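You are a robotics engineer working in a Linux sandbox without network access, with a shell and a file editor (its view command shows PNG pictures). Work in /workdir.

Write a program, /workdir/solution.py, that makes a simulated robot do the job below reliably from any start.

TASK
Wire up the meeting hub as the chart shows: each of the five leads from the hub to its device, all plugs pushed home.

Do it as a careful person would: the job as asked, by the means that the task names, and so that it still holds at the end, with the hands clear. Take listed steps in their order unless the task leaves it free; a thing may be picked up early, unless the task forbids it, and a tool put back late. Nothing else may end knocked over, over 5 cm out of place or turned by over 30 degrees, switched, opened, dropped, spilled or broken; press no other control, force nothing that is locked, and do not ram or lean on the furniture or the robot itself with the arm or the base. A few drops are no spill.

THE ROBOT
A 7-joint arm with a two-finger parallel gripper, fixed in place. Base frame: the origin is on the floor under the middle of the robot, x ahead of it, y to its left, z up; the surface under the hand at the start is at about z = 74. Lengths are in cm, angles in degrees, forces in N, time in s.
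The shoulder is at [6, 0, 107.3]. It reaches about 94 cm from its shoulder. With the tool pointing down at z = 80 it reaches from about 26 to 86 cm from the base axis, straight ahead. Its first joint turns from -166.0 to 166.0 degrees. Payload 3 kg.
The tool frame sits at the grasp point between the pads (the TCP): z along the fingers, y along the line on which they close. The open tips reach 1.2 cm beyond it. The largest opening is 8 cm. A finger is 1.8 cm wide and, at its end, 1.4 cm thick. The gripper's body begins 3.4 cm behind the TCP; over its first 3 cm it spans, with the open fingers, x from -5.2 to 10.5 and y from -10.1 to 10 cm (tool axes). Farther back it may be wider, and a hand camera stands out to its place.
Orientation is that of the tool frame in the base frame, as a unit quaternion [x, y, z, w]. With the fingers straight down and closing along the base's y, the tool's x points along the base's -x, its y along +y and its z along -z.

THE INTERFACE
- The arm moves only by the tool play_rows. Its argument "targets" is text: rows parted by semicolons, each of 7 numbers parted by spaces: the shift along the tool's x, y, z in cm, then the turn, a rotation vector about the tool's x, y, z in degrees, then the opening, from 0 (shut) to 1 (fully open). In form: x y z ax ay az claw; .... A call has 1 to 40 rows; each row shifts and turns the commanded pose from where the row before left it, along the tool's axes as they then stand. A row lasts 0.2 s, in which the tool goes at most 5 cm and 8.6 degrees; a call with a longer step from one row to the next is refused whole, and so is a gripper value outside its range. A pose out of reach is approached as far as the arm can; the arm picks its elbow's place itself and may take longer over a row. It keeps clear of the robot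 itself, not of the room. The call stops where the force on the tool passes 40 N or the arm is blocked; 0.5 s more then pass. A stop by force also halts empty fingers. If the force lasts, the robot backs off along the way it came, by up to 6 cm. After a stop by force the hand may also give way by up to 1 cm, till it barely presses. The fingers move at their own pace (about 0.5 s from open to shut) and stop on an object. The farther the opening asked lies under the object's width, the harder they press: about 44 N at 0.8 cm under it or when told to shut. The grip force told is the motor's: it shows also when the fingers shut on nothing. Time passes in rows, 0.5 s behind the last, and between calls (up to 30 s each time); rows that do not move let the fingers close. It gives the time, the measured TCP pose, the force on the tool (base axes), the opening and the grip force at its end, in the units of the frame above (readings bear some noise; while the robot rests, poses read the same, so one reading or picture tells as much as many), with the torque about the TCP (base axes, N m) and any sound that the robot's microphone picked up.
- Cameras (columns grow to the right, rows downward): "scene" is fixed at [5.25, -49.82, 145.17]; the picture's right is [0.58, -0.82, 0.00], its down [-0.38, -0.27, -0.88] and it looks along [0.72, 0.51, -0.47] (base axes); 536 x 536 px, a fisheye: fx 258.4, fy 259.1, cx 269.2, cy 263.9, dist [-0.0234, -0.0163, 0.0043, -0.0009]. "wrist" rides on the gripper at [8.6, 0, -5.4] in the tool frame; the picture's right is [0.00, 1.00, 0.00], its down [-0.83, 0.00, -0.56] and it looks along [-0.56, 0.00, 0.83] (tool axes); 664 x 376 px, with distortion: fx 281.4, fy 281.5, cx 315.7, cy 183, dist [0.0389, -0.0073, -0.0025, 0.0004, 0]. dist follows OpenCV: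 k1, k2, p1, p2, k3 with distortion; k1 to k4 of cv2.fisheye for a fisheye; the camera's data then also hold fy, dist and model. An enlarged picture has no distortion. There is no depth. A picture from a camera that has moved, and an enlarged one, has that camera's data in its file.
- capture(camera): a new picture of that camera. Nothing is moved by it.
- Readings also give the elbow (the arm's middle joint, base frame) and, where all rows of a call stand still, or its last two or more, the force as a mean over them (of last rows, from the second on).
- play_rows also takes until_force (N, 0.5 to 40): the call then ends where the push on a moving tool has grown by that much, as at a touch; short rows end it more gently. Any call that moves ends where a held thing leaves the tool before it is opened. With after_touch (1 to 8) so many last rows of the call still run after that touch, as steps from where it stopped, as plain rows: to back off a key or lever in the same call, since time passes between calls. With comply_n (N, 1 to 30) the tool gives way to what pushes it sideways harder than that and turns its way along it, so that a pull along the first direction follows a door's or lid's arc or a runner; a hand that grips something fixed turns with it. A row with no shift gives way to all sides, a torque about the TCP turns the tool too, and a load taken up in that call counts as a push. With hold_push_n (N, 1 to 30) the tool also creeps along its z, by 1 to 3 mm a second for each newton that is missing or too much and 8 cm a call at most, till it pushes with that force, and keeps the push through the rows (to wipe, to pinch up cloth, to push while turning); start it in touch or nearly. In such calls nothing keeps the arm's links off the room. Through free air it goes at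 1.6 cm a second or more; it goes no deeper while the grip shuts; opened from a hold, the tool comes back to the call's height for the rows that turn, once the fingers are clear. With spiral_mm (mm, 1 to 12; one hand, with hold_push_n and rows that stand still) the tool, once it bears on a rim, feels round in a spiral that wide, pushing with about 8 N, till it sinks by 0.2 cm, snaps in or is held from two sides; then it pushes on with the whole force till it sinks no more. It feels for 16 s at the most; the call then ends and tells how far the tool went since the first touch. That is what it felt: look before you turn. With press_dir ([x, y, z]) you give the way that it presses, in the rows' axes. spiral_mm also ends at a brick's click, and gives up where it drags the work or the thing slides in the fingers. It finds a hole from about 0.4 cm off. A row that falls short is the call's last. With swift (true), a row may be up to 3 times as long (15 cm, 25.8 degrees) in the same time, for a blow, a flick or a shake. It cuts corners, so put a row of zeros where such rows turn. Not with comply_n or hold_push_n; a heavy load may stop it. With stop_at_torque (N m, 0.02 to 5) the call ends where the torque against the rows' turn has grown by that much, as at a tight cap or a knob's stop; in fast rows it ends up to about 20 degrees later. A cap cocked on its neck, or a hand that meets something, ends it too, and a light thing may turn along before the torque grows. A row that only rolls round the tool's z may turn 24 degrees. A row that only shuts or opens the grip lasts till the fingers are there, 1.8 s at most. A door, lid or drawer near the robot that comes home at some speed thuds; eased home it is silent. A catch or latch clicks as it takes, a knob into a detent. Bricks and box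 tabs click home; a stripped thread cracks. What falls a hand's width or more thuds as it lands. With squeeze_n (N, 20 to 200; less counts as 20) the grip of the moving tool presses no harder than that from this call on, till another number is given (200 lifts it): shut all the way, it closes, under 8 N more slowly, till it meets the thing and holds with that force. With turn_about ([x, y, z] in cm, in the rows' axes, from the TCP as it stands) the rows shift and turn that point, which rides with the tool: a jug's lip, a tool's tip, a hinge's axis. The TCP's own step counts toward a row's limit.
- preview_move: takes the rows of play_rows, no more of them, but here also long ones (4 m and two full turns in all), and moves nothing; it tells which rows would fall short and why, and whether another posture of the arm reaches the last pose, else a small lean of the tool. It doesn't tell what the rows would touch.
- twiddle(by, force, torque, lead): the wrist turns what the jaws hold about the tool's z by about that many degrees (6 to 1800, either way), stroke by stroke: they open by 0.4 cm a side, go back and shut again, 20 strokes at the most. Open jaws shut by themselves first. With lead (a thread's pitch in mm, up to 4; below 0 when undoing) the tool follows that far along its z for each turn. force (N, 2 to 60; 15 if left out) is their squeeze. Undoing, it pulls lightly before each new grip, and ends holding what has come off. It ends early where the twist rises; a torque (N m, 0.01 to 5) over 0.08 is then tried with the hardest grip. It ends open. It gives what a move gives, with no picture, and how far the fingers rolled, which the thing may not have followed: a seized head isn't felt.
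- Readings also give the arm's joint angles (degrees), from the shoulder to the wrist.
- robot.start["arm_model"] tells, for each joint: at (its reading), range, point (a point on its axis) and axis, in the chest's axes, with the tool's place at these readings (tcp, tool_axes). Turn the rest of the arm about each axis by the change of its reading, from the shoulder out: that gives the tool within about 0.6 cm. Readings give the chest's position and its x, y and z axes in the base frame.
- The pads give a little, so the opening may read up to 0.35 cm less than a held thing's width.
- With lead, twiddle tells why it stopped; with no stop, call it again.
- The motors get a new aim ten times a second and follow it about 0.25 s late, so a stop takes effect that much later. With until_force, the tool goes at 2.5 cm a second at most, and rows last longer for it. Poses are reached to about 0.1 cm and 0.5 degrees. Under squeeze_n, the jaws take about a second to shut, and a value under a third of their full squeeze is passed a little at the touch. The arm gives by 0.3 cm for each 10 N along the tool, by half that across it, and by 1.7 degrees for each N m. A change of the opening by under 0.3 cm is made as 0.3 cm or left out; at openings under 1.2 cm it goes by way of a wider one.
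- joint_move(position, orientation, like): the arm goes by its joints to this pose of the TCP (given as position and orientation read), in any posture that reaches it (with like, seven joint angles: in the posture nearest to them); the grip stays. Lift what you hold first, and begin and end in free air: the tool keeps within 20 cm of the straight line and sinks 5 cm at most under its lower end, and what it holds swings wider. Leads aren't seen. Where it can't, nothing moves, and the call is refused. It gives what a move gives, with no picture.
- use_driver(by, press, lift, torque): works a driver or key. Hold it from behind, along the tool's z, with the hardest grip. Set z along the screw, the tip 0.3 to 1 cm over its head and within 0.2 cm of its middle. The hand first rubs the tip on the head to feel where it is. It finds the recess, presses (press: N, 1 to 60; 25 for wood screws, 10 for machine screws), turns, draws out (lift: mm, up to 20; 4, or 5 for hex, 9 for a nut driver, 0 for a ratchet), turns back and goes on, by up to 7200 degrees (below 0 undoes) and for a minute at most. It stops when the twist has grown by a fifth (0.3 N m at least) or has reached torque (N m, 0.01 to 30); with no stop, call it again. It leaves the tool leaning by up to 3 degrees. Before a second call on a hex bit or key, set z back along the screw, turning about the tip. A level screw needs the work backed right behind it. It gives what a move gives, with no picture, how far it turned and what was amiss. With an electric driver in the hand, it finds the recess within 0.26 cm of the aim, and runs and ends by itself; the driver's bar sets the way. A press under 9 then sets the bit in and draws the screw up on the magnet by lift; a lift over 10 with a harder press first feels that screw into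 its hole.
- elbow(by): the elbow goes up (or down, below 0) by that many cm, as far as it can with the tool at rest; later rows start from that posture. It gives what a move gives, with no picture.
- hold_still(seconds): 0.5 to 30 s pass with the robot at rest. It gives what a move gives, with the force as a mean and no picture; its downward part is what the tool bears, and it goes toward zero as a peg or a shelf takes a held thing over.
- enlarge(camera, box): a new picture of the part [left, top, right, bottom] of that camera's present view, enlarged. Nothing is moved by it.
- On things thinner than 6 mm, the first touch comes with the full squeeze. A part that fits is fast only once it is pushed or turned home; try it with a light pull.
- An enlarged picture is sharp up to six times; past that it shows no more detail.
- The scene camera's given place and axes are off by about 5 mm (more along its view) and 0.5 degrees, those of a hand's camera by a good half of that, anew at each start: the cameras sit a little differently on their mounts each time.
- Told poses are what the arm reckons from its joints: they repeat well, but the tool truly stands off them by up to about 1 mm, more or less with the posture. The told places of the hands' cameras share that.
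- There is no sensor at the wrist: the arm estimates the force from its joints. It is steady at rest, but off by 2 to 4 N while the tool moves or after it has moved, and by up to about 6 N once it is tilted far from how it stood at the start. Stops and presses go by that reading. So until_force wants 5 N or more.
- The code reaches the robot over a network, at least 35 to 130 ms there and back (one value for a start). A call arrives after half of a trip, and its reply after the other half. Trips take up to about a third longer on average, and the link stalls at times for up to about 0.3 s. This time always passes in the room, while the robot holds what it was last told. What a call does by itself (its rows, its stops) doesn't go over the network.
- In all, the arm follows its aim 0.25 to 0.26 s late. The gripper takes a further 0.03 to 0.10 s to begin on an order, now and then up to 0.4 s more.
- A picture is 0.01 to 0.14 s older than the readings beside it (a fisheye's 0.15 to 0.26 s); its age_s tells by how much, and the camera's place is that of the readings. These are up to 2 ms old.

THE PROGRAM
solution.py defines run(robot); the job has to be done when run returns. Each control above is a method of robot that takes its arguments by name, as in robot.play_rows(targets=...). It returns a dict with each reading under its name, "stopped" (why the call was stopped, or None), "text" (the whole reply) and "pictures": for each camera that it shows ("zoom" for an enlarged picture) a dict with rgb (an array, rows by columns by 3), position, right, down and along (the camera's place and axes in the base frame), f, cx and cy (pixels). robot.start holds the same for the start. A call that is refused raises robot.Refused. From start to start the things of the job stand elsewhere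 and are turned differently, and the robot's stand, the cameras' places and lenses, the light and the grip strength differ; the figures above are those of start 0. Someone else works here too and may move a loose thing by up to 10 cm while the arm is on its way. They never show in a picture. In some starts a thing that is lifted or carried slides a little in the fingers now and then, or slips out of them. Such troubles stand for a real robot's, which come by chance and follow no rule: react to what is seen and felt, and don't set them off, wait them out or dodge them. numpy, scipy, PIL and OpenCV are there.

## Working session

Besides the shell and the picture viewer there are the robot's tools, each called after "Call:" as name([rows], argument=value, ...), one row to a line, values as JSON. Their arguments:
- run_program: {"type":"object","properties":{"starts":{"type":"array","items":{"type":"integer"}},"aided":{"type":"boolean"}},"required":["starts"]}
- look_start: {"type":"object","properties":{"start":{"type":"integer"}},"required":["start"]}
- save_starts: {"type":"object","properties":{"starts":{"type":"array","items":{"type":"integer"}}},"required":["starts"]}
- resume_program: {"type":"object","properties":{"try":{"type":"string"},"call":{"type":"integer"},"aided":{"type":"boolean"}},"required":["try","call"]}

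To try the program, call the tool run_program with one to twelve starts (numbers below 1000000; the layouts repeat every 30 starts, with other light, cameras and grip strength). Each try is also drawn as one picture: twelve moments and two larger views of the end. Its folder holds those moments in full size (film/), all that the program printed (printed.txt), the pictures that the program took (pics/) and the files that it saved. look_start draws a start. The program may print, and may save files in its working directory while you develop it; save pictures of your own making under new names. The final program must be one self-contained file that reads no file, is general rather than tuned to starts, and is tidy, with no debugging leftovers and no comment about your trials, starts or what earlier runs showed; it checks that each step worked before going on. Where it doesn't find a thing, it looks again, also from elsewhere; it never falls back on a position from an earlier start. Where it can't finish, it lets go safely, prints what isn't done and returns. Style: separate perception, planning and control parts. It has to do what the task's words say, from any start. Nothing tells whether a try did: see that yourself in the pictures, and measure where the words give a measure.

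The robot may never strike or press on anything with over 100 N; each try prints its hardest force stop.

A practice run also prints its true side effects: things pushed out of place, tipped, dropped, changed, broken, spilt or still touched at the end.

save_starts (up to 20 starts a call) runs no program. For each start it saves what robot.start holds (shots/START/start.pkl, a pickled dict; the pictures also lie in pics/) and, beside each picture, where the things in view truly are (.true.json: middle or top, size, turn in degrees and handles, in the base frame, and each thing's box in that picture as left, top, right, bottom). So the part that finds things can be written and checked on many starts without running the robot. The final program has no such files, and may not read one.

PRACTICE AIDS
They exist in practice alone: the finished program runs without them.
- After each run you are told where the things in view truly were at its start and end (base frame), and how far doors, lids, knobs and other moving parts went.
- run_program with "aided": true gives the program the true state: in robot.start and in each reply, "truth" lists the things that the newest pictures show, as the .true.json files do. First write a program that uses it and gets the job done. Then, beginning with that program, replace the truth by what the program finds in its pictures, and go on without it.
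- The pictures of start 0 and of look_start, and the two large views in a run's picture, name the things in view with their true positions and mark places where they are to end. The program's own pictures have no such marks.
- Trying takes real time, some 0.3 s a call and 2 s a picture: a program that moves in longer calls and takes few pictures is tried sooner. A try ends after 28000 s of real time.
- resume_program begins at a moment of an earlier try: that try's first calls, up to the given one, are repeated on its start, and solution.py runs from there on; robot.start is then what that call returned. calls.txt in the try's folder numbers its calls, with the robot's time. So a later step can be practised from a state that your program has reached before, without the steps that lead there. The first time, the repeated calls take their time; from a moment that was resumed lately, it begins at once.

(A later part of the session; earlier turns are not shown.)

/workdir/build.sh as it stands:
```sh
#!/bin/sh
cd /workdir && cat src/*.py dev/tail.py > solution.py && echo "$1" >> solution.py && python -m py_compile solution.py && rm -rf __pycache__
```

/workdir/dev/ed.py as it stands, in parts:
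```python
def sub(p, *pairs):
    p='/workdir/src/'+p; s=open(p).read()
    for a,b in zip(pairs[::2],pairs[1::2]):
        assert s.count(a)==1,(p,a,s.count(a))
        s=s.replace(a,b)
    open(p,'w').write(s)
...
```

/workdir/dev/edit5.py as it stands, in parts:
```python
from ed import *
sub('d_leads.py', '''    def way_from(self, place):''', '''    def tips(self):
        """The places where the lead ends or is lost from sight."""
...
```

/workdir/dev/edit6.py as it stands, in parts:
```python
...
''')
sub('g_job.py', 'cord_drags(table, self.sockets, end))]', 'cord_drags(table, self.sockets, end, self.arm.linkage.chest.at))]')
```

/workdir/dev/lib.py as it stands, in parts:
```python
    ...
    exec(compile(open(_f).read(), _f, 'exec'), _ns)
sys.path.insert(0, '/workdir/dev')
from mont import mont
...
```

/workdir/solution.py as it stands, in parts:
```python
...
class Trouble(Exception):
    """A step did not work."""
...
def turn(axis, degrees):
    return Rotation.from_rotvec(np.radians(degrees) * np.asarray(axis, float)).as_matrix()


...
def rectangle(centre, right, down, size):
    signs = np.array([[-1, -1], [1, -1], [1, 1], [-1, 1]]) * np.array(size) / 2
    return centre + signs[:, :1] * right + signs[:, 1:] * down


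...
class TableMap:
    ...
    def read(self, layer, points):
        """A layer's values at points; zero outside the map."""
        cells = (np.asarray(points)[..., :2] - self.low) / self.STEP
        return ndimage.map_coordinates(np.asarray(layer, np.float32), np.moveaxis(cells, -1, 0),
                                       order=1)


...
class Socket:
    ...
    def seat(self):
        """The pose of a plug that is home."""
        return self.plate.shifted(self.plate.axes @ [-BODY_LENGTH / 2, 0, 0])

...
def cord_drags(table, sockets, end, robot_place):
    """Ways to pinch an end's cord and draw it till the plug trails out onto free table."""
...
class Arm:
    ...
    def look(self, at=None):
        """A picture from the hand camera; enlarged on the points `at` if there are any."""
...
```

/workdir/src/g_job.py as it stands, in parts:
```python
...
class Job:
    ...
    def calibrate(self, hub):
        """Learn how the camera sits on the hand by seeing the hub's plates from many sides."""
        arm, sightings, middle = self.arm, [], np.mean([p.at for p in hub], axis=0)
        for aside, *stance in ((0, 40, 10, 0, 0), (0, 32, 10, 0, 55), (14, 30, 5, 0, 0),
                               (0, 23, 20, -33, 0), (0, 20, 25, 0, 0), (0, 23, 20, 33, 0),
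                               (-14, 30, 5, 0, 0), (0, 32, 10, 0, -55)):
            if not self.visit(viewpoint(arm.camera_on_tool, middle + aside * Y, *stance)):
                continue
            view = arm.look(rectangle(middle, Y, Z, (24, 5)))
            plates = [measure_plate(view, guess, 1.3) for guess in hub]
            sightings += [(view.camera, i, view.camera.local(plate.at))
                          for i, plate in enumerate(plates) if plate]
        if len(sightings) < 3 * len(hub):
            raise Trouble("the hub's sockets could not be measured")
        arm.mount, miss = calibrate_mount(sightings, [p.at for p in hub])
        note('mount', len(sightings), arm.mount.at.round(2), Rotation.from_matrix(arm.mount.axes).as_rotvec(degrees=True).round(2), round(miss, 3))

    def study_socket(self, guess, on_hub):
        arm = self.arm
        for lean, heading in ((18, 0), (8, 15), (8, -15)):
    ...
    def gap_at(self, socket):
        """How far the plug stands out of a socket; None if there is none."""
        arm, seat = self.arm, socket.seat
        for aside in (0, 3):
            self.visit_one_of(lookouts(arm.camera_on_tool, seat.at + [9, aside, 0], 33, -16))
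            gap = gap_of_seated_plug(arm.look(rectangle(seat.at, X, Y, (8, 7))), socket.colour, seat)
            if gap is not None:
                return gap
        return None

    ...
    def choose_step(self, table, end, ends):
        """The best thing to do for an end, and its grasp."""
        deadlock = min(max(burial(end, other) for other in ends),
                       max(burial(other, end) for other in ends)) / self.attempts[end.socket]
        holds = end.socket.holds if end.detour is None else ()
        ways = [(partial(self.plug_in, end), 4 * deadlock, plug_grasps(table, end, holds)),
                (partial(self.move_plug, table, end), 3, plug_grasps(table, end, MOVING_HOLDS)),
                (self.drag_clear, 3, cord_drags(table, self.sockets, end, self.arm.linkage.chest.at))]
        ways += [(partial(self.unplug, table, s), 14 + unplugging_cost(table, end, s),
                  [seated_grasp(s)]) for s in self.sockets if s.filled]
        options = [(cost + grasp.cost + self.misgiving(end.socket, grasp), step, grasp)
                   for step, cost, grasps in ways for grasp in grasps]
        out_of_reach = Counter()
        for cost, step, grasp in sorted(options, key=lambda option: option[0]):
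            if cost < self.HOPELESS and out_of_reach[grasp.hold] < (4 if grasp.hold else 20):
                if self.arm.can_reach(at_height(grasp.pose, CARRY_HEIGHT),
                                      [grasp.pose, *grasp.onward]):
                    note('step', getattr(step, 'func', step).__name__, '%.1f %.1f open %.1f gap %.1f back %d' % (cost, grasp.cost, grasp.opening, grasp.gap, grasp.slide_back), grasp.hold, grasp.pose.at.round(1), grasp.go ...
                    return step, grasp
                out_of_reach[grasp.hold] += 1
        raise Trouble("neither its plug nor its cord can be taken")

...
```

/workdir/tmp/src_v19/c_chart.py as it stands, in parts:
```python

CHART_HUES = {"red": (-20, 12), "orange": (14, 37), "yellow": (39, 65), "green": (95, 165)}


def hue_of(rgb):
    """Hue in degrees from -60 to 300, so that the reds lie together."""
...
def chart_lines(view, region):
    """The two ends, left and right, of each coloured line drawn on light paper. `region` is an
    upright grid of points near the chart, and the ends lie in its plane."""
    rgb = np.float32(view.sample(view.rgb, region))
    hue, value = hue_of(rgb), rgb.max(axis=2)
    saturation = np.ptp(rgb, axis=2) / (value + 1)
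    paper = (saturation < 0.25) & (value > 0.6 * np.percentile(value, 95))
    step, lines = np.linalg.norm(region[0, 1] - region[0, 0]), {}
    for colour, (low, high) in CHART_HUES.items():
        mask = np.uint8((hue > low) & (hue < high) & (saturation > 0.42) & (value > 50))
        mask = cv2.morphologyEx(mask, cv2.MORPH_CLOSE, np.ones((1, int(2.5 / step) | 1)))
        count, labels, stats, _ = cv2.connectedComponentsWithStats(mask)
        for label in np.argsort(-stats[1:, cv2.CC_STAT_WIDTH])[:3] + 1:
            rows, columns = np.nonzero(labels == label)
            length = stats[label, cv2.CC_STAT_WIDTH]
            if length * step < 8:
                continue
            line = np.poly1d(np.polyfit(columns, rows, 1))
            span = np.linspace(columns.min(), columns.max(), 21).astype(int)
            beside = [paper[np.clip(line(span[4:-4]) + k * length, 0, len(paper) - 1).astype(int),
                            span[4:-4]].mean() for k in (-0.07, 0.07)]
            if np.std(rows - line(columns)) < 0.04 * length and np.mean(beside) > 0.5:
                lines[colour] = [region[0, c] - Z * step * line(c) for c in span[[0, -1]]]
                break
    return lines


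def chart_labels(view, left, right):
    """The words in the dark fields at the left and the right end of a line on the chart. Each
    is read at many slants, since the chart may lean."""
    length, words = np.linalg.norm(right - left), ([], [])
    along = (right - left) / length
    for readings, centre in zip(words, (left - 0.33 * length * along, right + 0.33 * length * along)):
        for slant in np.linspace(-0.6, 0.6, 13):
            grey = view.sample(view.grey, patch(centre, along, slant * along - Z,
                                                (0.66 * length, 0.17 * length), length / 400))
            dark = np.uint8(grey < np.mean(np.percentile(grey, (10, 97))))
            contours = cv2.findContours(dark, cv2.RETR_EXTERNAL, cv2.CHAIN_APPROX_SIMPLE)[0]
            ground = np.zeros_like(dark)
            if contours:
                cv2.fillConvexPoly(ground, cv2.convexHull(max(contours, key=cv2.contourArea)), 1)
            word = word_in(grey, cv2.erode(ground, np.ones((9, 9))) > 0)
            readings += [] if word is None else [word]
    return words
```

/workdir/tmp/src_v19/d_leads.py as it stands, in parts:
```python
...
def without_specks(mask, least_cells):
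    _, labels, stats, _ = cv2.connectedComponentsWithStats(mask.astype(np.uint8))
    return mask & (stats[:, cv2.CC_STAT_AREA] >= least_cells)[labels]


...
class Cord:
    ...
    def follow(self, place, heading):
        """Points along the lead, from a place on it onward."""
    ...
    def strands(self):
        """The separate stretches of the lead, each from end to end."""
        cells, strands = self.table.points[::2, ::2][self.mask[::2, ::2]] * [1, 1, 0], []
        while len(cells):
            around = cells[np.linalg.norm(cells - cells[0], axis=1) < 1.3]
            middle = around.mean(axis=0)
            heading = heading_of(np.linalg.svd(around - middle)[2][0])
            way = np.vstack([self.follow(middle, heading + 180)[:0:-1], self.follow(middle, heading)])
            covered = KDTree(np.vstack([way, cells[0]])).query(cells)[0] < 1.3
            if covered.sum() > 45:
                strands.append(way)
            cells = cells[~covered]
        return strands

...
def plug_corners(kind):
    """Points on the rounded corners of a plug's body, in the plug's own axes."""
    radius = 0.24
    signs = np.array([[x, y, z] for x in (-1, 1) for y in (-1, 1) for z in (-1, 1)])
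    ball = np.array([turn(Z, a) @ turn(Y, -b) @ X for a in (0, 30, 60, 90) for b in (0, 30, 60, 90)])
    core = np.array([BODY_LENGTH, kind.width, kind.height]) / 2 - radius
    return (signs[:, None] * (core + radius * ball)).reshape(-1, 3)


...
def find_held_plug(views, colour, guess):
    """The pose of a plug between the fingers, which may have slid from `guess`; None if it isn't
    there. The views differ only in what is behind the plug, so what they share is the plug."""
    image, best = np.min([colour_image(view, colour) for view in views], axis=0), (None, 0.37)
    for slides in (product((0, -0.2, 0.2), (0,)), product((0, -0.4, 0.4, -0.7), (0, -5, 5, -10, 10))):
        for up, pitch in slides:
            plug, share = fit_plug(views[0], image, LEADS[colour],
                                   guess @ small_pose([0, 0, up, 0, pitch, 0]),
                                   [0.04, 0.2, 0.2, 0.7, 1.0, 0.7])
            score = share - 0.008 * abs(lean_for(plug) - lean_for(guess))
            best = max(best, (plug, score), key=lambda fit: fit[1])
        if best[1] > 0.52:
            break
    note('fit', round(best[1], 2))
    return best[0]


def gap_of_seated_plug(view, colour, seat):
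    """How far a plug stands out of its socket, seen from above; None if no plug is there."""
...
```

```bash
cd /workdir; grep -h mount runs/0{18,20,21}*/notes.txt | awk '{print $NF, $4}' | sort | uniq -c | tail -8
cat > /tmp/e.py <<'EOF'
import sys; sys.path.insert(0,'/workdir/dev')
from ed import *
sub('c_chart.py','''        count, labels, stats, _ = cv2''','''        _, labels, stats, _ = cv2''',
'''    for readings, centre in zip(words, (left - 0.33 * length * along, right + 0.33 * length * along)):
''','''    centres = left - 0.33 * length * along, right + 0.33 * length * along
    for readings, centre in zip(words, centres):
''','''            readings += [] if word is None else [word]
''','''            if word is not None:
                readings.append(word)
''','''


CHART_HUES''','''

CHART_HUES''')
sub('d_leads.py','''            way = np.vstack([self.follow(middle, heading + 180)[:0:-1], self.follow(middle, heading)])
''','''            way = np.vstack([self.follow(middle, heading + 180)[:0:-1],
                             self.follow(middle, heading)])
''','''    ball = np.array([turn(Z, a) @ turn(Y, -b) @ X for a in (0, 30, 60, 90) for b in (0, 30, 60, 90)])
''','''    ball = np.array([turn(Z, a) @ turn(Y, -b) @ X for a, b in product((0, 30, 60, 90), repeat=2)])
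''','''    for slides in (product((0, -0.2, 0.2), (0,)), product((0, -0.4, 0.4, -0.7), (0, -5, 5, -10, 10))):
''','''    for slides in (product((0, -0.2, 0.2), (0,)),
                   product((0, -0.4, 0.4, -0.7), (0, -5, 5, -10, 10))):
''')
sub('g_job.py','''            gap = gap_of_seated_plug(arm.look(rectangle(seat.at, X, Y, (8, 7))), socket.colour, seat)
''','''            view = arm.look(rectangle(seat.at, X, Y, (8, 7)))
            gap = gap_of_seated_plug(view, socket.colour, seat)
''','''        holds = end.socket.holds if end.detour is None else ()
''','''        holds = end.socket.holds if end.detour is None else ()
        drags = cord_drags(table, self.sockets, end, self.arm.linkage.chest.at)
''','''                (self.drag_clear, 3, cord_drags(table, self.sockets, end, self.arm.linkage.chest.at))]
''','''                (self.drag_clear, 3, drags)]
''','''round(miss, 3))
''','''round(miss, 3))
        if miss > 0.1:
            raise Trouble("the views of the hub don't agree")
''')
EOF
python /tmp/e.py; python dev/final.py; grep -n -B3 -A2 "^CHART_HUES" solution.py
```

```text
      6 0.007 40
      5 0.008 40
      2 0.009 40
      3 0.01 40
      1 0.011 40
      3 0.013 40
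      1 0.014 40
      1 0.02 40
long 448 102 for readings, centre in zip(words, (left - 0.33 * length * a
long 665 102 way = np.vstack([self.follow(middle, heading + 180)[:0:-1], 
long 695 101 ball = np.array([turn(Z, a) @ turn(Y, -b) @ X for a in (0, 3
long 738 102 for slides in (product((0, -0.2, 0.2), (0,)), product((0, -0
long 1714 101 gap = gap_of_seated_plug(arm.look(rectangle(seat.at, X, Y, (
long 1961 102 (self.drag_clear, 3, cord_drags(table, self.sockets, end, se
unused local chart_lines {'count'}
unused local chart_labels {'readings'}
unused local calibrate {'miss'}
2042 lines
379-
380-
381-
382:CHART_HUES = {"red": (-20, 12), "orange": (14, 37), "yellow": (39, 65), "green": (95, 165)}
383-
384-Traceback (most recent call last):
  File "/tmp/e.py", line 3, in <module>
    sub('c_chart.py','''        count, labels, stats, _ = cv2''','''        _, labels, stats, _ = cv2''',
    ~~~^^^^^^^^^^^^^^^^^^^^^^^^^^^^^^^^^^^^^^^^^^^^^^^^^^^^^^^^^^^^^^^^^^^^^^^^^^^^^^^^^^^^^^^^^^^^^^^^^^
    '''    for readings, centre in zip(words, (left - 0.33 * length * along, right + 0.33 * length * along)):
    ^^^^^^^^^^^^^^^^^^^^^^^^^^^^^^^^^^^^^^^^^^^^^^^^^^^^^^^^^^^^^^^^^^^^^^^^^^^^^^^^^^^^^^^^^^^^^^^^^^^^^^^^^
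    ...<9 lines>...
    
    
    CHART_HUES''')
    ^^^^^^^^^^^^^^
  File "/workdir/dev/ed.py", line 4, in sub
    assert s.count(a)==1,(p,a,s.count(a))
           ^^^^^^^^^^^^^
AssertionError: ('/workdir/src/c_chart.py', '\n\n\nCHART_HUES', 0)
```

```bash
cd /workdir; python - <<'EOF'
s=open('/tmp/e.py').read()
s=s.replace(""",'''


CHART_HUES''','''

CHART_HUES''')""",")")
exec(s)
p='/workdir/src/b_sockets.py'; t=open(p).read().rstrip('\n')+'\n'; open(p,'w').write(t)
EOF
python dev/final.py; grep -n -B3 -A2 "^CHART_HUES" solution.py; python -m pyflakes solution.py 2>&1 | head; python -m pycodestyle --max-line-length=100 solution.py 2>&1 | head
```

```text
2049 lines
378-    return small_pose(numbers), float(np.median(np.abs(misses(numbers))))
379-
380-
381:CHART_HUES = {"red": (-20, 12), "orange": (14, 37), "yellow": (39, 65), "green": (95, 165)}
382-
383-
python3.13: No module named pyflakes
python3.13: No module named pycodestyle
```

```bash
cd /workdir; cp solution.py tmp/final_v20.py; ./build.sh "Job.MOST_ROUNDS = 32"; cp -r src tmp/src_v20
```

```text
(no output)
```

Call:
run_program(starts=[325,326,327,329,331,342,344,347,352,353,358,336])

```text
start 325: the program ran to its end; ended at 790 s after 532 calls; force stops 0; side effects: none; picture: runs/022_start325/film.png
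truly, at the start (base frame, cm): green lead middle [14.6, 52.6, 74.3]; green plug middle [22.9, 65.3, 74.6], turned -54.0 degrees; green plug middle [29.3, 56.3, 74.6], turned -54.0 degrees; red lead middle [3.6, 61.3, 74.3]; red plug middle [8.6, 75.7, 74.6], turned -40.0 degrees; red plug middle [17.0, 68.5, 74.6], turned -40.0 degrees; orange lead middle [37.0, 28.8, 74.3]; orange plug middle [42.7, 42.8, 74.6], turned -42.0 degrees; orange plug middle [50.7, 35.3, 74.6], turned -44.0 degrees; white lead middle [35.3, 34.7, 74.2]; white plug middle [42.3, 47.9, 74.5], turned -50.0 degrees; white plug middle [49.5, 39.5, 74.5], turned -50.0 degrees; yellow lead middle [48.6, 9.0, 74.3]; yellow plug middle [49.0, 24.1, 74.6], turned -22.0 degrees; yellow plug middle [59.1, 19.9, 74.6], turned -22.0 degrees
truly, at the end (base frame, cm): green lead middle [15.3, 61.8, 75.4]; green plug middle [13.7, 80.9, 77.2], turned -45.0 degrees; green plug middle [34.0, 60.6, 77.2], turned -45.0 degrees; red lead middle [20.6, 54.7, 75.2]; red plug middle [24.3, 70.3, 77.2], turned -45.0 degrees; red plug middle [37.0, 57.4, 77.2], turned -45.0 degrees; orange lead middle [36.9, 38.5, 75.3]; orange plug middle [40.2, 54.4, 77.2], turned -45.0 degrees; orange plug middle [53.9, 40.5, 77.2], turned -45.0 degrees; white lead middle [43.4, 32.9, 75.4]; white plug middle [43.1, 51.1, 77.2], turned -45.0 degrees; white plug middle [61.3, 33.0, 77.2], turned -45.0 degrees; yellow lead middle [49.7, 28.3, 75.5]; yellow plug middle [46.4, 48.1, 77.2], turned -45.0 degrees; yellow plug middle [69.3, 25.2, 77.2], turned -45.0 degrees; sticky note pad middle [82.9, 41.9, 74.5], turned -41.0 degrees
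All ten plugs are home.

start 326: the program ran to its end; ended at 813 s after 551 calls; force stops 0; side effects: none; picture: runs/022_start326/film.png
truly, at the start (base frame, cm): green lead middle [28.2, 38.4, 74.3]; green plug middle [32.3, 52.9, 74.6], turned -34.0 degrees; green plug middle [41.2, 46.4, 74.6], turned -38.0 degrees; orange lead middle [51.4, 22.3, 74.3]; orange plug middle [50.2, 37.3, 74.6], turned -17.0 degrees; orange plug middle [60.7, 34.2, 74.6], turned -17.0 degrees; white lead middle [30.2, 47.4, 74.3]; white plug middle [40.7, 58.0, 74.5], turned -23.0 degrees; yellow lead middle [46.6, 11.4, 73.9]; yellow plug middle [54.1, 24.4, 74.6], turned -51.0 degrees; yellow plug middle [61.1, 15.8, 74.6], turned -50.0 degrees
truly, at the end (base frame, cm): red lead middle [28.7, 53.7, 75.2]; orange lead middle [47.1, 36.3, 75.2]; orange plug middle [61.0, 40.5, 77.2], turned -45.0 degrees; white lead middle [49.4, 34.4, 75.3]; white plug middle [50.2, 51.1, 77.2], turned -44.0 degrees; white plug middle [68.3, 33.0, 77.2], turned -45.0 degrees; yellow lead middle [56.6, 28.5, 75.5]; yellow plug middle [53.5, 48.1, 77.2], turned -44.0 degrees; yellow plug middle [76.4, 25.2, 77.2], turned -46.0 degrees; sticky note pad middle [89.9, 41.9, 74.5], turned -41.0 degrees; sticky note pad middle [97.7, 34.1, 74.5], turned -52.0 degrees; sticky note pad middle [97.0, 49.0, 74.5], turned -48.0 degrees; sticky note pad middle [104.8, 41.2, 74.5], turned -39.0 degrees
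All ten plugs are home.

start 327: the program ran to its end; ended at 766 s after 540 calls; force stops 0; side effects: none; picture: runs/022_start327/film.png
truly, at the start (base frame, cm): green lead middle [21.1, 46.7, 74.3]; green plug middle [34.9, 53.1, 74.6], turned -44.0 degrees; red lead middle [0.9, 59.7, 74.3]; orange lead middle [40.3, 24.1, 74.5]; orange plug middle [51.6, 34.3, 74.6], turned -68.0 degrees; orange plug middle [55.4, 24.1, 74.6], turned -71.0 degrees; white lead middle [38.0, 30.7, 74.2]; white plug middle [37.1, 45.6, 74.5], turned -19.0 degrees; white plug middle [47.5, 42.2, 74.5], turned -22.0 degrees; yellow lead middle [50.5, 21.1, 74.3]; yellow plug middle [59.3, 33.3, 74.6], turned -57.0 degrees; yellow plug middle [65.3, 24.1, 74.6], turned -57.0 degrees
truly, at the end (base frame, cm): green lead middle [22.0, 54.9, 75.4]; red lead middle [28.9, 46.6, 75.2]; orange lead middle [46.0, 29.8, 75.4]; orange plug middle [47.3, 47.3, 77.2], turned -45.0 degrees; orange plug middle [61.1, 33.5, 77.3], turned -45.0 degrees; white lead middle [49.5, 27.1, 75.4]; white plug middle [50.2, 44.0, 77.2], turned -45.0 degrees; white plug middle [68.3, 25.9, 77.2], turned -46.0 degrees; yellow lead middle [56.8, 21.4, 75.2]; yellow plug middle [53.5, 41.0, 77.2], turned -45.0 degrees; yellow plug middle [76.4, 18.1, 77.2], turned -45.0 degrees; sticky note pad middle [89.9, 34.8, 74.5], turned -41.0 degrees; sticky note pad middle [97.7, 27.0, 74.5], turned -52.0 degrees; sticky note pad middle [97.0, 41.9, 74.5], turned -48.0 degrees; sticky note pad middle [104.8, 34.1, 74.5], turned -39.0 degrees
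All ten plugs are home.

start 329: the program ran to its end; ended at 744 s after 501 calls; force stops 0; side effects: none; picture: runs/022_start329/film.png
truly, at the start (base frame, cm): green lead middle [44.1, 17.7, 74.3]; green plug middle [56.8, 26.0, 74.6], turned -78.0 degrees; green plug middle [59.1, 15.3, 74.6], turned -78.0 degrees; red lead middle [43.2, 34.6, 74.3]; red plug middle [55.5, 43.5, 74.6], turned -75.0 degrees; red plug middle [58.3, 32.9, 74.6], turned -75.0 degrees; orange lead middle [46.5, -13.3, 74.3]; orange plug middle [61.3, -9.9, 74.6], turned -98.0 degrees; orange plug middle [59.6, -20.8, 74.6], turned -98.0 degrees; white lead middle [45.3, 11.2, 74.3]; white plug middle [60.2, 10.1, 74.5], turned -115.0 degrees; white plug middle [55.3, 0.3, 74.5], turned -115.0 degrees; yellow lead middle [38.2, -31.5, 74.2]; yellow plug middle [51.1, -23.7, 74.6], turned -80.0 degrees; yellow plug middle [53.0, -34.6, 74.6], turned -80.0 degrees
truly, at the end (base frame, cm): green lead middle [54.5, 28.4, 75.3]; red lead middle [53.3, 17.8, 75.3]; orange lead middle [54.3, -8.4, 75.3]; orange plug middle [66.9, -14.5, 77.2], turned -90.0 degrees; white lead middle [54.0, -11.8, 75.3]; white plug middle [66.6, 0.6, 77.2], turned -88.0 degrees; white plug middle [66.6, -25.0, 77.2], turned -90.0 degrees; yellow lead middle [57.2, -16.6, 75.8]; yellow plug middle [66.8, -3.8, 77.2], turned -90.0 degrees; yellow plug middle [66.8, -36.2, 77.2], turned -91.0 degrees; sticky note pad middle [88.2, -34.0, 74.5], turned -86.0 degrees; sticky note pad middle [88.2, -45.0, 74.5], turned -97.0 degrees; sticky note pad middle [98.2, -34.0, 74.5], turned -93.0 degrees; sticky note pad middle [98.2, -45.0, 74.5], turned -84.0 degrees
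All ten plugs are home.

start 331: the program ran to its end; ended at 777 s after 507 calls; force stops 0; side effects: none; picture: runs/022_start331/film.png
truly, at the start (base frame, cm): green lead middle [50.5, 31.9, 74.3]; green plug middle [65.4, 29.0, 74.6], turned -122.0 degrees; green plug middle [59.6, 19.7, 74.6], turned -122.0 degrees; red lead middle [42.3, 40.6, 74.3]; red plug middle [57.1, 44.1, 74.6], turned -98.0 degrees; red plug middle [55.5, 33.2, 74.6], turned -98.0 degrees; orange lead middle [44.2, -14.6, 74.3]; orange plug middle [56.4, -5.6, 74.6], turned -75.0 degrees; orange plug middle [59.3, -16.2, 74.6], turned -75.0 degrees; white lead middle [50.4, 11.4, 74.2]; white plug middle [65.3, 10.7, 74.5], turned -114.0 degrees; white plug middle [60.8, 0.7, 74.5], turned -114.0 degrees; yellow lead middle [43.7, -18.3, 74.4]; yellow plug middle [57.2, -11.4, 74.6], turned -85.0 degrees; yellow plug middle [58.2, -22.4, 74.6], turned -85.0 degrees
truly, at the end (base frame, cm): green lead middle [54.6, 27.0, 75.3]; green plug middle [66.9, 42.5, 77.2], turned -89.0 degrees; green plug middle [66.8, 13.8, 77.2], turned -90.0 degrees; red lead middle [53.9, 21.5, 75.4]; red plug middle [66.8, 27.5, 77.2], turned -90.0 degrees; red plug middle [66.9, 9.4, 77.2], turned -90.0 degrees; orange lead middle [54.0, -7.5, 75.2]; orange plug middle [66.9, -14.5, 77.2], turned -90.0 degrees; white lead middle [53.9, -11.8, 75.5]; white plug middle [66.6, 0.6, 77.2], turned -90.0 degrees; white plug middle [66.6, -25.0, 77.2], turned -92.0 degrees; yellow lead middle [55.3, -20.4, 75.4]; yellow plug middle [66.8, -3.8, 77.2], turned -90.0 degrees; yellow plug middle [66.8, -36.2, 77.2], turned -91.0 degrees; sticky note pad middle [88.2, -34.0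, 74.5], turned -86.0 degrees; sticky note pad middle [88.2, -45.0, 74.5], turned -97.0 degrees
All ten plugs are home.

start 342: the program ran to its end; ended at 812 s after 525 calls; force stops 0; side effects: none; picture: runs/022_start342/film.png
truly, at the start (base frame, cm): green lead middle [16.0, 56.6, 74.3]; green plug middle [29.2, 64.2, 74.6], turned -81.0 degrees; green plug middle [30.8, 53.3, 74.6], turned -81.0 degrees; red lead middle [5.4, 71.6, 74.3]; red plug middle [16.6, 81.8, 74.6], turned -69.0 degrees; red plug middle [20.6, 71.5, 74.6], turned -69.0 degrees; orange lead middle [38.4, 34.8, 74.3]; orange plug middle [43.4, 49.0, 74.6], turned -44.0 degrees; orange plug middle [51.8, 41.9, 74.6], turned -41.0 degrees; white lead middle [31.3, 42.1, 74.3]; white plug middle [40.3, 54.6, 74.5], turned -55.0 degrees; white plug middle [45.6, 44.4, 74.5], turned -54.0 degrees; yellow lead middle [51.9, 21.6, 74.3]; yellow plug middle [65.1, 28.9, 74.6], turned -82.0 degrees; yellow plug middle [66.6, 18.0, 74.6], turned -82.0 degrees
truly, at the end (base frame, cm): green lead middle [22.1, 62.0, 75.4]; green plug middle [20.7, 80.8, 77.2], turned -45.0 degrees; red lead middle [28.9, 53.6, 75.2]; red plug middle [31.4, 70.3, 77.2], turned -45.0 degrees; orange lead middle [44.8, 37.6, 75.2]; orange plug middle [61.0, 40.5, 77.2], turned -45.0 degrees; white lead middle [50.0, 33.4, 75.5]; white plug middle [50.2, 51.1, 77.2], turned -45.0 degrees; white plug middle [68.3, 33.0, 77.2], turned -46.0 degrees; yellow lead middle [56.8, 28.4, 75.4]; yellow plug middle [53.5, 48.1, 77.2], turned -45.0 degrees; yellow plug middle [76.4, 25.2, 77.2], turned -45.0 degrees; sticky note pad middle [89.9, 41.9, 74.5], turned -41.0 degrees;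 sticky note pad middle [97.7, 34.1, 74.5], turned -52.0 degrees; sticky note pad middle [97.0, 49.0, 74.5], turned -48.0 degrees; sticky note pad middle [104.8, 41.2, 74.5], turned -39.0 degrees
All ten plugs are home.

start 344: the program ran to its end; ended at 791 s after 546 calls; force stops 0; side effects: none; picture: runs/022_start344/film.png
truly, at the start (base frame, cm): green lead middle [22.6, 47.8, 74.3]; green plug middle [36.4, 53.9, 74.6], turned -45.0 degrees; red lead middle [-2.5, 59.3, 74.2]; red plug middle [2.9, 73.4, 74.6], turned -42.0 degrees; orange lead middle [45.5, 32.2, 74.3]; orange plug middle [50.8, 46.4, 74.6], turned -44.0 degrees; orange plug middle [59.0, 39.0, 74.6], turned -42.0 degrees; white lead middle [32.0, 38.0, 74.3]; white plug middle [42.5, 48.5, 74.5], turned -67.0 degrees; white plug middle [47.1, 38.0, 74.5], turned -68.0 degrees; yellow lead middle [50.0, 13.1, 74.3]; yellow plug middle [55.8, 27.0, 74.6], turned -44.0 degrees; yellow plug middle [63.7, 19.4, 74.6], turned -44.0 degrees
truly, at the end (base frame, cm): green lead middle [15.2, 61.8, 75.4]; red lead middle [20.5, 54.9, 75.3]; orange lead middle [41.1, 36.3, 75.3]; orange plug middle [54.0, 40.6, 77.2], turned -45.0 degrees; white lead middle [43.2, 33.2, 75.2]; white plug middle [43.1, 51.1, 77.2], turned -45.0 degrees; white plug middle [61.2, 33.0, 77.2], turned -45.0 degrees; yellow lead middle [48.7, 30.3, 75.6]; yellow plug middle [46.4, 48.1, 77.2], turned -45.0 degrees; yellow plug middle [69.3, 25.2, 77.2], turned -46.0 degrees; sticky note pad middle [82.9, 41.9, 74.5], turned -41.0 degrees; sticky note pad middle [90.7, 34.1, 74.5], turned -52.0 degrees; sticky note pad middle [89.9, 48.9, 74.5], turned -48.0 degrees; sticky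 note pad middle [97.7, 41.2, 74.5], turned -39.0 degrees
All ten plugs are home.

start 347: the program ran to its end; ended at 798 s after 544 calls; force stops 0; side effects: none; picture: runs/022_start347/film.png
truly, at the start (base frame, cm): green lead middle [16.7, 61.7, 74.3]; green plug middle [21.5, 76.1, 74.6], turned -40.0 degrees; green plug middle [30.0, 69.1, 74.6], turned -40.0 degrees; red lead middle [-4.1, 48.6, 74.0]; red plug middle [-2.8, 63.7, 74.6], turned -26.0 degrees; red plug middle [7.1, 58.8, 74.6], turned -26.0 degrees; orange lead middle [32.9, 24.7, 74.3]; orange plug middle [39.0, 38.6, 74.6], turned -44.0 degrees; orange plug middle [46.9, 30.9, 74.6], turned -44.0 degrees; white lead middle [23.5, 33.6, 74.2]; white plug middle [26.5, 48.2, 74.5], turned -33.0 degrees; white plug middle [35.7, 42.2, 74.5], turned -33.0 degrees; yellow lead middle [33.8, 16.8, 74.3]; yellow plug middle [40.6, 30.2, 74.6], turned -48.0 degrees; yellow plug middle [47.9, 22.0, 74.6], turned -48.0 degrees
truly, at the end (base frame, cm): green lead middle [11.4, 58.5, 75.3]; green plug middle [10.2, 77.4, 77.2], turned -45.0 degrees; green plug middle [30.4, 57.0, 77.2], turned -45.0 degrees; red lead middle [18.0, 50.3, 75.4]; red plug middle [20.8, 66.7, 77.2], turned -45.0 degrees; red plug middle [33.6, 54.0, 77.2], turned -45.0 degrees; orange lead middle [35.7, 33.2, 75.3]; orange plug middle [36.7, 50.8, 77.2], turned -45.0 degrees; orange plug middle [50.5, 37.0, 77.2], turned -44.0 degrees; white lead middle [39.0, 30.4, 75.5]; white plug middle [39.6, 47.6, 77.1], turned -45.0 degrees; white plug middle [57.7, 29.5, 77.2], turned -46.0 degrees; yellow lead middle [46.2, 24.9, 75.2]; yellow plug middle [42.9, 44.6, 77.2], turned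 -45.0 degrees; yellow plug middle [65.8, 21.7, 77.2], turned -45.0 degrees; sticky note pad middle [79.3, 38.3, 74.5], turned -41.0 degrees
All ten plugs are home.

start 352: the program ran to its end; ended at 964 s after 655 calls; force stops 0; side effects: none; picture: runs/022_start352/film.png
truly, at the start (base frame, cm): green lead middle [10.6, 51.8, 74.3]; green plug middle [16.7, 65.6, 74.6], turned -45.0 degrees; green plug middle [24.5, 57.9, 74.6], turned -45.0 degrees; red lead middle [7.7, 58.8, 74.3]; red plug middle [16.3, 71.3, 74.6], turned -56.0 degrees; red plug middle [22.5, 62.2, 74.6], turned -56.0 degrees; orange lead middle [47.2, 31.3, 74.3]; white lead middle [28.1, 36.3, 74.2]; white plug middle [29.0, 51.2, 74.5], turned -25.0 degrees; white plug middle [39.0, 46.5, 74.5], turned -25.0 degrees; yellow lead middle [31.4, 12.5, 74.0]; yellow plug middle [39.2, 25.5, 74.6], turned -52.0 degrees; yellow plug middle [45.9, 16.7, 74.6], turned -52.0 degrees
truly, at the end (base frame, cm): green lead middle [12.4, 57.7, 75.5]; green plug middle [10.2, 77.3, 77.2], turned -44.0 degrees; green plug middle [30.5, 57.1, 77.2], turned -45.0 degrees; red lead middle [16.3, 52.7, 75.3]; red plug middle [20.8, 66.7, 77.2], turned -45.0 degrees; red plug middle [33.5, 53.9, 77.2], turned -45.0 degrees; orange lead middle [38.4, 32.8, 75.2]; orange plug middle [36.7, 50.8, 77.2], turned -45.0 degrees; orange plug middle [50.4, 37.0, 77.2], turned -45.0 degrees; white lead middle [39.9, 29.6, 75.1]; white plug middle [39.6, 47.5, 77.2], turned -45.0 degrees; white plug middle [57.7, 29.4, 77.2], turned -45.0 degrees; yellow lead middle [45.3, 26.0, 75.6]; yellow plug middle [42.9, 44.6, 77.2], turned -44.0 degrees; yellow plug middle [65.8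, 21.7, 77.2], turned -46.0 degrees; sticky note pad middle [79.3, 38.3, 74.5], turned -41.0 degrees
All ten plugs are home.

start 353: the program ran to its end; ended at 834 s after 573 calls; force stops 0; side effects: none; picture: runs/022_start353/film.png
truly, at the start (base frame, cm): green lead middle [59.4, 25.8, 74.3]; green plug middle [73.0, 32.6, 74.6], turned -85.0 degrees; green plug middle [73.9, 21.7, 74.6], turned -85.0 degrees; red lead middle [47.5, 29.2, 74.3]; red plug middle [61.5, 35.0, 74.6], turned -88.0 degrees; red plug middle [61.8, 24.0, 74.6], turned -90.0 degrees; orange lead middle [43.5, -8.0, 74.3]; orange plug middle [55.1, 1.3, 74.6], turned -77.0 degrees; orange plug middle [58.8, -9.2, 74.6], turned -73.0 degrees; white lead middle [49.7, -7.4, 74.3]; white plug middle [62.7, 0.7, 74.5], turned -78.0 degrees; white plug middle [64.0, -10.0, 74.5], turned -79.0 degrees; yellow lead middle [54.0, -19.6, 74.4]; yellow plug middle [69.2, -19.9, 74.6], turned -107.0 degrees; yellow plug middle [64.7, -30.1, 74.6], turned -114.0 degrees
truly, at the end (base frame, cm): green lead middle [54.6, 26.9, 75.5]; green plug middle [66.9, 13.8, 77.2], turned -90.0 degrees; red lead middle [53.8, 20.8, 75.2]; red plug middle [66.9, 27.4, 77.2], turned -89.0 degrees; red plug middle [66.9, 9.4, 77.2], turned -91.0 degrees; orange lead middle [53.3, -4.2, 75.4]; orange plug middle [66.9, 5.0, 77.2], turned -90.0 degrees; orange plug middle [66.9, -14.5, 77.2], turned -92.0 degrees; white lead middle [54.0, -12.0, 75.2]; white plug middle [66.6, 0.5, 77.2], turned -89.0 degrees; white plug middle [66.6, -25.0, 77.2], turned -92.0 degrees; yellow lead middle [55.1, -20.0, 75.6]; yellow plug middle [66.8, -3.9, 77.2], turned -90.0 degrees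; yellow plug middle [66.8, -36.2, 77.2], turned -91.0 degrees; sticky note pad middle [88.2, -34.0, 74.5], turned -86.0 degrees; sticky note pad middle [88.2, -45.0, 74.5], turned -97.0 degrees
All ten plugs are home.

start 358: the program ran to its end; ended at 799 s after 543 calls; force stops 0; side effects: none; picture: runs/022_start358/film.png
truly, at the start (base frame, cm): green lead middle [57.3, 27.5, 74.3]; green plug middle [71.5, 32.7, 74.6], turned -91.0 degrees; green plug middle [71.3, 21.7, 74.6], turned -91.0 degrees; red lead middle [39.0, 34.1, 74.2]; red plug middle [51.4, 42.7, 74.6], turned -76.0 degrees; red plug middle [54.0, 32.1, 74.6], turned -77.0 degrees; orange lead middle [49.8, -12.3, 74.5]; orange plug middle [62.3, -3.5, 74.6], turned -75.0 degrees; orange plug middle [64.7, -14.2, 74.6], turned -78.0 degrees; white lead middle [46.8, 7.9, 74.2]; white plug middle [61.0, 12.5, 74.5], turned -94.0 degrees; white plug middle [60.3, 1.5, 74.5], turned -94.0 degrees; yellow lead middle [42.2, -11.3, 74.3]; yellow plug middle [57.4, -11.3, 74.6], turned -113.0 degrees; yellow plug middle [53.1, -21.8, 74.7], turned -116.0 degrees
truly, at the end (base frame, cm): green lead middle [54.4, 28.2, 75.3]; red lead middle [53.2, 18.1, 75.4]; orange lead middle [54.0, -7.2, 75.1]; orange plug middle [66.9, -14.5, 77.2], turned -90.0 degrees; white lead middle [54.0, -12.5, 75.3]; white plug middle [66.6, 0.6, 77.2], turned -89.0 degrees; white plug middle [66.6, -25.0, 77.2], turned -90.0 degrees; yellow lead middle [55.4, -19.6, 75.2]; yellow plug middle [66.8, -3.8, 77.2], turned -90.0 degrees; yellow plug middle [66.8, -36.2, 77.2], turned -90.0 degrees; sticky note pad middle [88.2, -34.0, 74.5], turned -86.0 degrees; sticky note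 pad middle [88.2, -45.0, 74.5], turned -97.0 degrees; sticky note pad middle [98.2, -34.0, 74.5], turned -93.0 degrees; sticky note pad middle [98.2, -45.0, 74.5], turned -84.0 degrees; wiring chart middle [92.6, -4.8, 87.3], turned -95.0 degrees
All ten plugs are home.

start 336: the program ran to its end; ended at 921 s after 610 calls; force stops 0; side effects: none; picture: runs/022_start336/film.png
truly, at the start (base frame, cm): green lead middle [38.5, 36.4, 74.3]; green plug middle [53.6, 35.5, 74.6], turned -115.0 degrees; green plug middle [49.0, 25.5, 74.6], turned -115.0 degrees; red lead middle [43.5, 54.4, 74.3]; red plug middle [58.2, 58.2, 74.6], turned -97.0 degrees; red plug middle [56.9, 47.3, 74.6], turned -97.0 degrees; orange lead middle [31.5, 9.4, 74.0]; orange plug middle [45.4, 15.3, 74.6], turned -88.0 degrees; orange plug middle [45.7, 4.4, 74.6], turned -88.0 degrees; white lead middle [42.0, 8.3, 74.4]; white plug middle [51.1, 19.6, 74.5], turned -60.0 degrees; white plug middle [56.6, 10.1, 74.5], turned -60.0 degrees; yellow lead middle [32.6, -13.4, 74.1]; yellow plug middle [41.9, -1.5, 74.6], turned -60.0 degrees; yellow plug middle [47.5, -11.0, 74.6], turned -60.0 degrees
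truly, at the end (base frame, cm): green lead middle [49.5, 38.4, 75.3]; green plug middle [61.9, 52.5, 77.2], turned -90.0 degrees; green plug middle [61.9, 23.8, 77.2], turned -90.0 degrees; red lead middle [48.2, 28.5, 75.4]; red plug middle [61.9, 37.5, 77.2], turned -90.0 degrees; red plug middle [61.9, 19.4, 77.2], turned -90.0 degrees; orange lead middle [48.2, 5.7, 75.4]; orange plug middle [61.8, 15.0, 77.2], turned -90.0 degrees; orange plug middle [61.8, -4.5, 77.2], turned -90.0 degrees; white lead middle [49.1, -2.6, 75.3]; white plug middle [61.6, 10.6, 77.2], turned -89.0 degrees; white plug middle [61.6, -15.0, 77.2], turned -90.0 degrees; yellow lead middle [50.3, -10.4, 75.5]; yellow plug middle [61.8, 6.1, 77.2], turned -89.0 degrees; yellow plug middle [61.8, -26.2, 77.2], turned -90.0 degrees; sticky note pad middle [83.2, -24.0, 74.5], turned -86.0 degrees
All ten plugs are home.
```

```bash
cd /workdir/dev; python summ.py 022; grep -h chart ../runs/02[12]*/notes.txt | sed 's/^[^]]*\] //' | sort | uniq -c; grep -h -o "heard[^|]*" ../runs/02[12]*/replies.txt | sed 's/[0-9.]\+/N/g' | sort | uniq -c
```

```text
022_start325 76:wH+ 117:oH+ 154:wD+ 194:rH+ 232:yD+ 273:oD+ 311:gH+~spiral 353:yH+ 390:rD+ 432:gD~move <439 the fingers came down on something> 456:gD~drag 481:gD+ wall 1219 cpu 46 | seated 10 x -0.03..0.18 sh 0.74 fit 0.51
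022_start326 77:gD+ 116:wD+ 157:wH~drag 185:wH+ 222:rH+ 262:yD+ 301:yH+ 338:gH+ 374:rD?~drag 399:rD+ 437:oD+ 480:oH~drag 504:oH+ wall 1339 cpu 52 | seated 10 x -0.07..0.12 sh 0.82 fit 0.47
022_start327 75:yD+ 117:wD+ 158:wH+ 195:rH+ 230:oH+ 266:yH+ 308:gH+ 348:oD~move 376:oD+~spiral 415:rD~move 445:gD+ 489:rD+ wall 1299 cpu 46 | seated 10 x 0.03..0.12 sh 0.83 fit 0.53
022_start329 73:gH~move 102:yD+ 146:yH+ 184:oD+ 222:gD+ 259:wD+ 299:wH+ 335:rH+ 370:gH+ 409:rD+ 447:oH+ wall 1274 cpu 48 | seated 10 x 0.06..0.20 sh 0.81 fit 0.53
022_start331 72:yD+ 114:wD+ 155:wH+ 196:gH+ 232:yH~move 260:oD+~spiral 301:gD+ 345:rH+ 383:rD+ 420:oH+ 457:yH+ wall 1336 cpu 44 | seated 10 x -0.03..0.13 sh 0.77 fit 0.49
022_start336 73:wD+ 114:gD+ 155:wH+ 192:oH+ 233:rH+ 274:rD~drag 302:rD+ 342:gH+ 379:yH+ 417:yD~drag 442:yD+ 488:oD~drag 512:oD <522 refused> <524 refused> <526 refused> <528 refused> <530 a pose was not reached> 550:oD+ wall 1383 cpu 52 | seated 10 x -0.04..0.18 sh 0.88 fit 0.54
022_start342 73:oH+ 109:oD+ 150:yD+ 189:yH~move 220:wD+ 257:wH+ 296:yH+ 335:rH+ 375:rD~drag 398:gH+ 434:gD+ 476:rD+ wall 1250 cpu 47 | seated 10 x 0.01..0.16 sh 0.76 fit 0.52
022_start344 76:wH+ 120:yH+ 159:yD+ 198:oD?~drag 225:wD+ 264:oH?~drag 291:gH+ 332:rH+ 371:rD+ 412:gD+ 453:oH+ 492:oD+ wall 1187 cpu 46 | seated 10 x -0.04..0.13 sh 0.64 fit 0.46
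022_start347 74:gH?~drag 100:yD+ 136:wD+ 177:wH+ 214:oH+ 252:yH+ 289:oD+ 331:rH+ 370:gD?~drag 399:gD+ 442:gH+ 490:rD+ wall 1249 cpu 47 | seated 10 x -0.05..0.19 sh 0.88 fit 0.52
022_start352 74:gD+ 115:oH?~drag 142:wD+ 187:yD+ 225:wH+ 265:yH+ 301:oD?~unpl 342:oD?~drag 368:gH+ 406:oD+ 447:oH+ 488:rH+ 533:rD?~drag 562:rD+ 601:wD+ wall 1508 cpu 55 | seated 12 x 0.03..0.15 sh 0.84 fit 0.51
022_start353 73:gH?~drag 101:gD?~drag 129:gD+ 172:gH+ 212:rH+ 255:rD+ 296:yD+ 338:wH+ 378:oH+ 413:wD+~spiral 455:yH?~drag 482:yH+ 521:oD+ wall 1324 cpu 50 | seated 10 x -0.07..0.17 sh 0.84 fit 0.47
022_start358 73:wD+ 111:wH+ 153:oH+ 192:yH+ 228:gH?~drag 256:gD?~drag 284:rH+ 323:rD+ 362:gD+ 403:gH+ 443:oD+ 487:yD+ wall 1295 cpu 46 | seated 10 x 0.03..0.17 sh 0.87 fit 0.42
      1 chart 3 ['growy', 'growy']
     23 chart 4 ['growy', 'growy']
      1 heard: pop
    240 heard: snap
      1 heard: snap 
```

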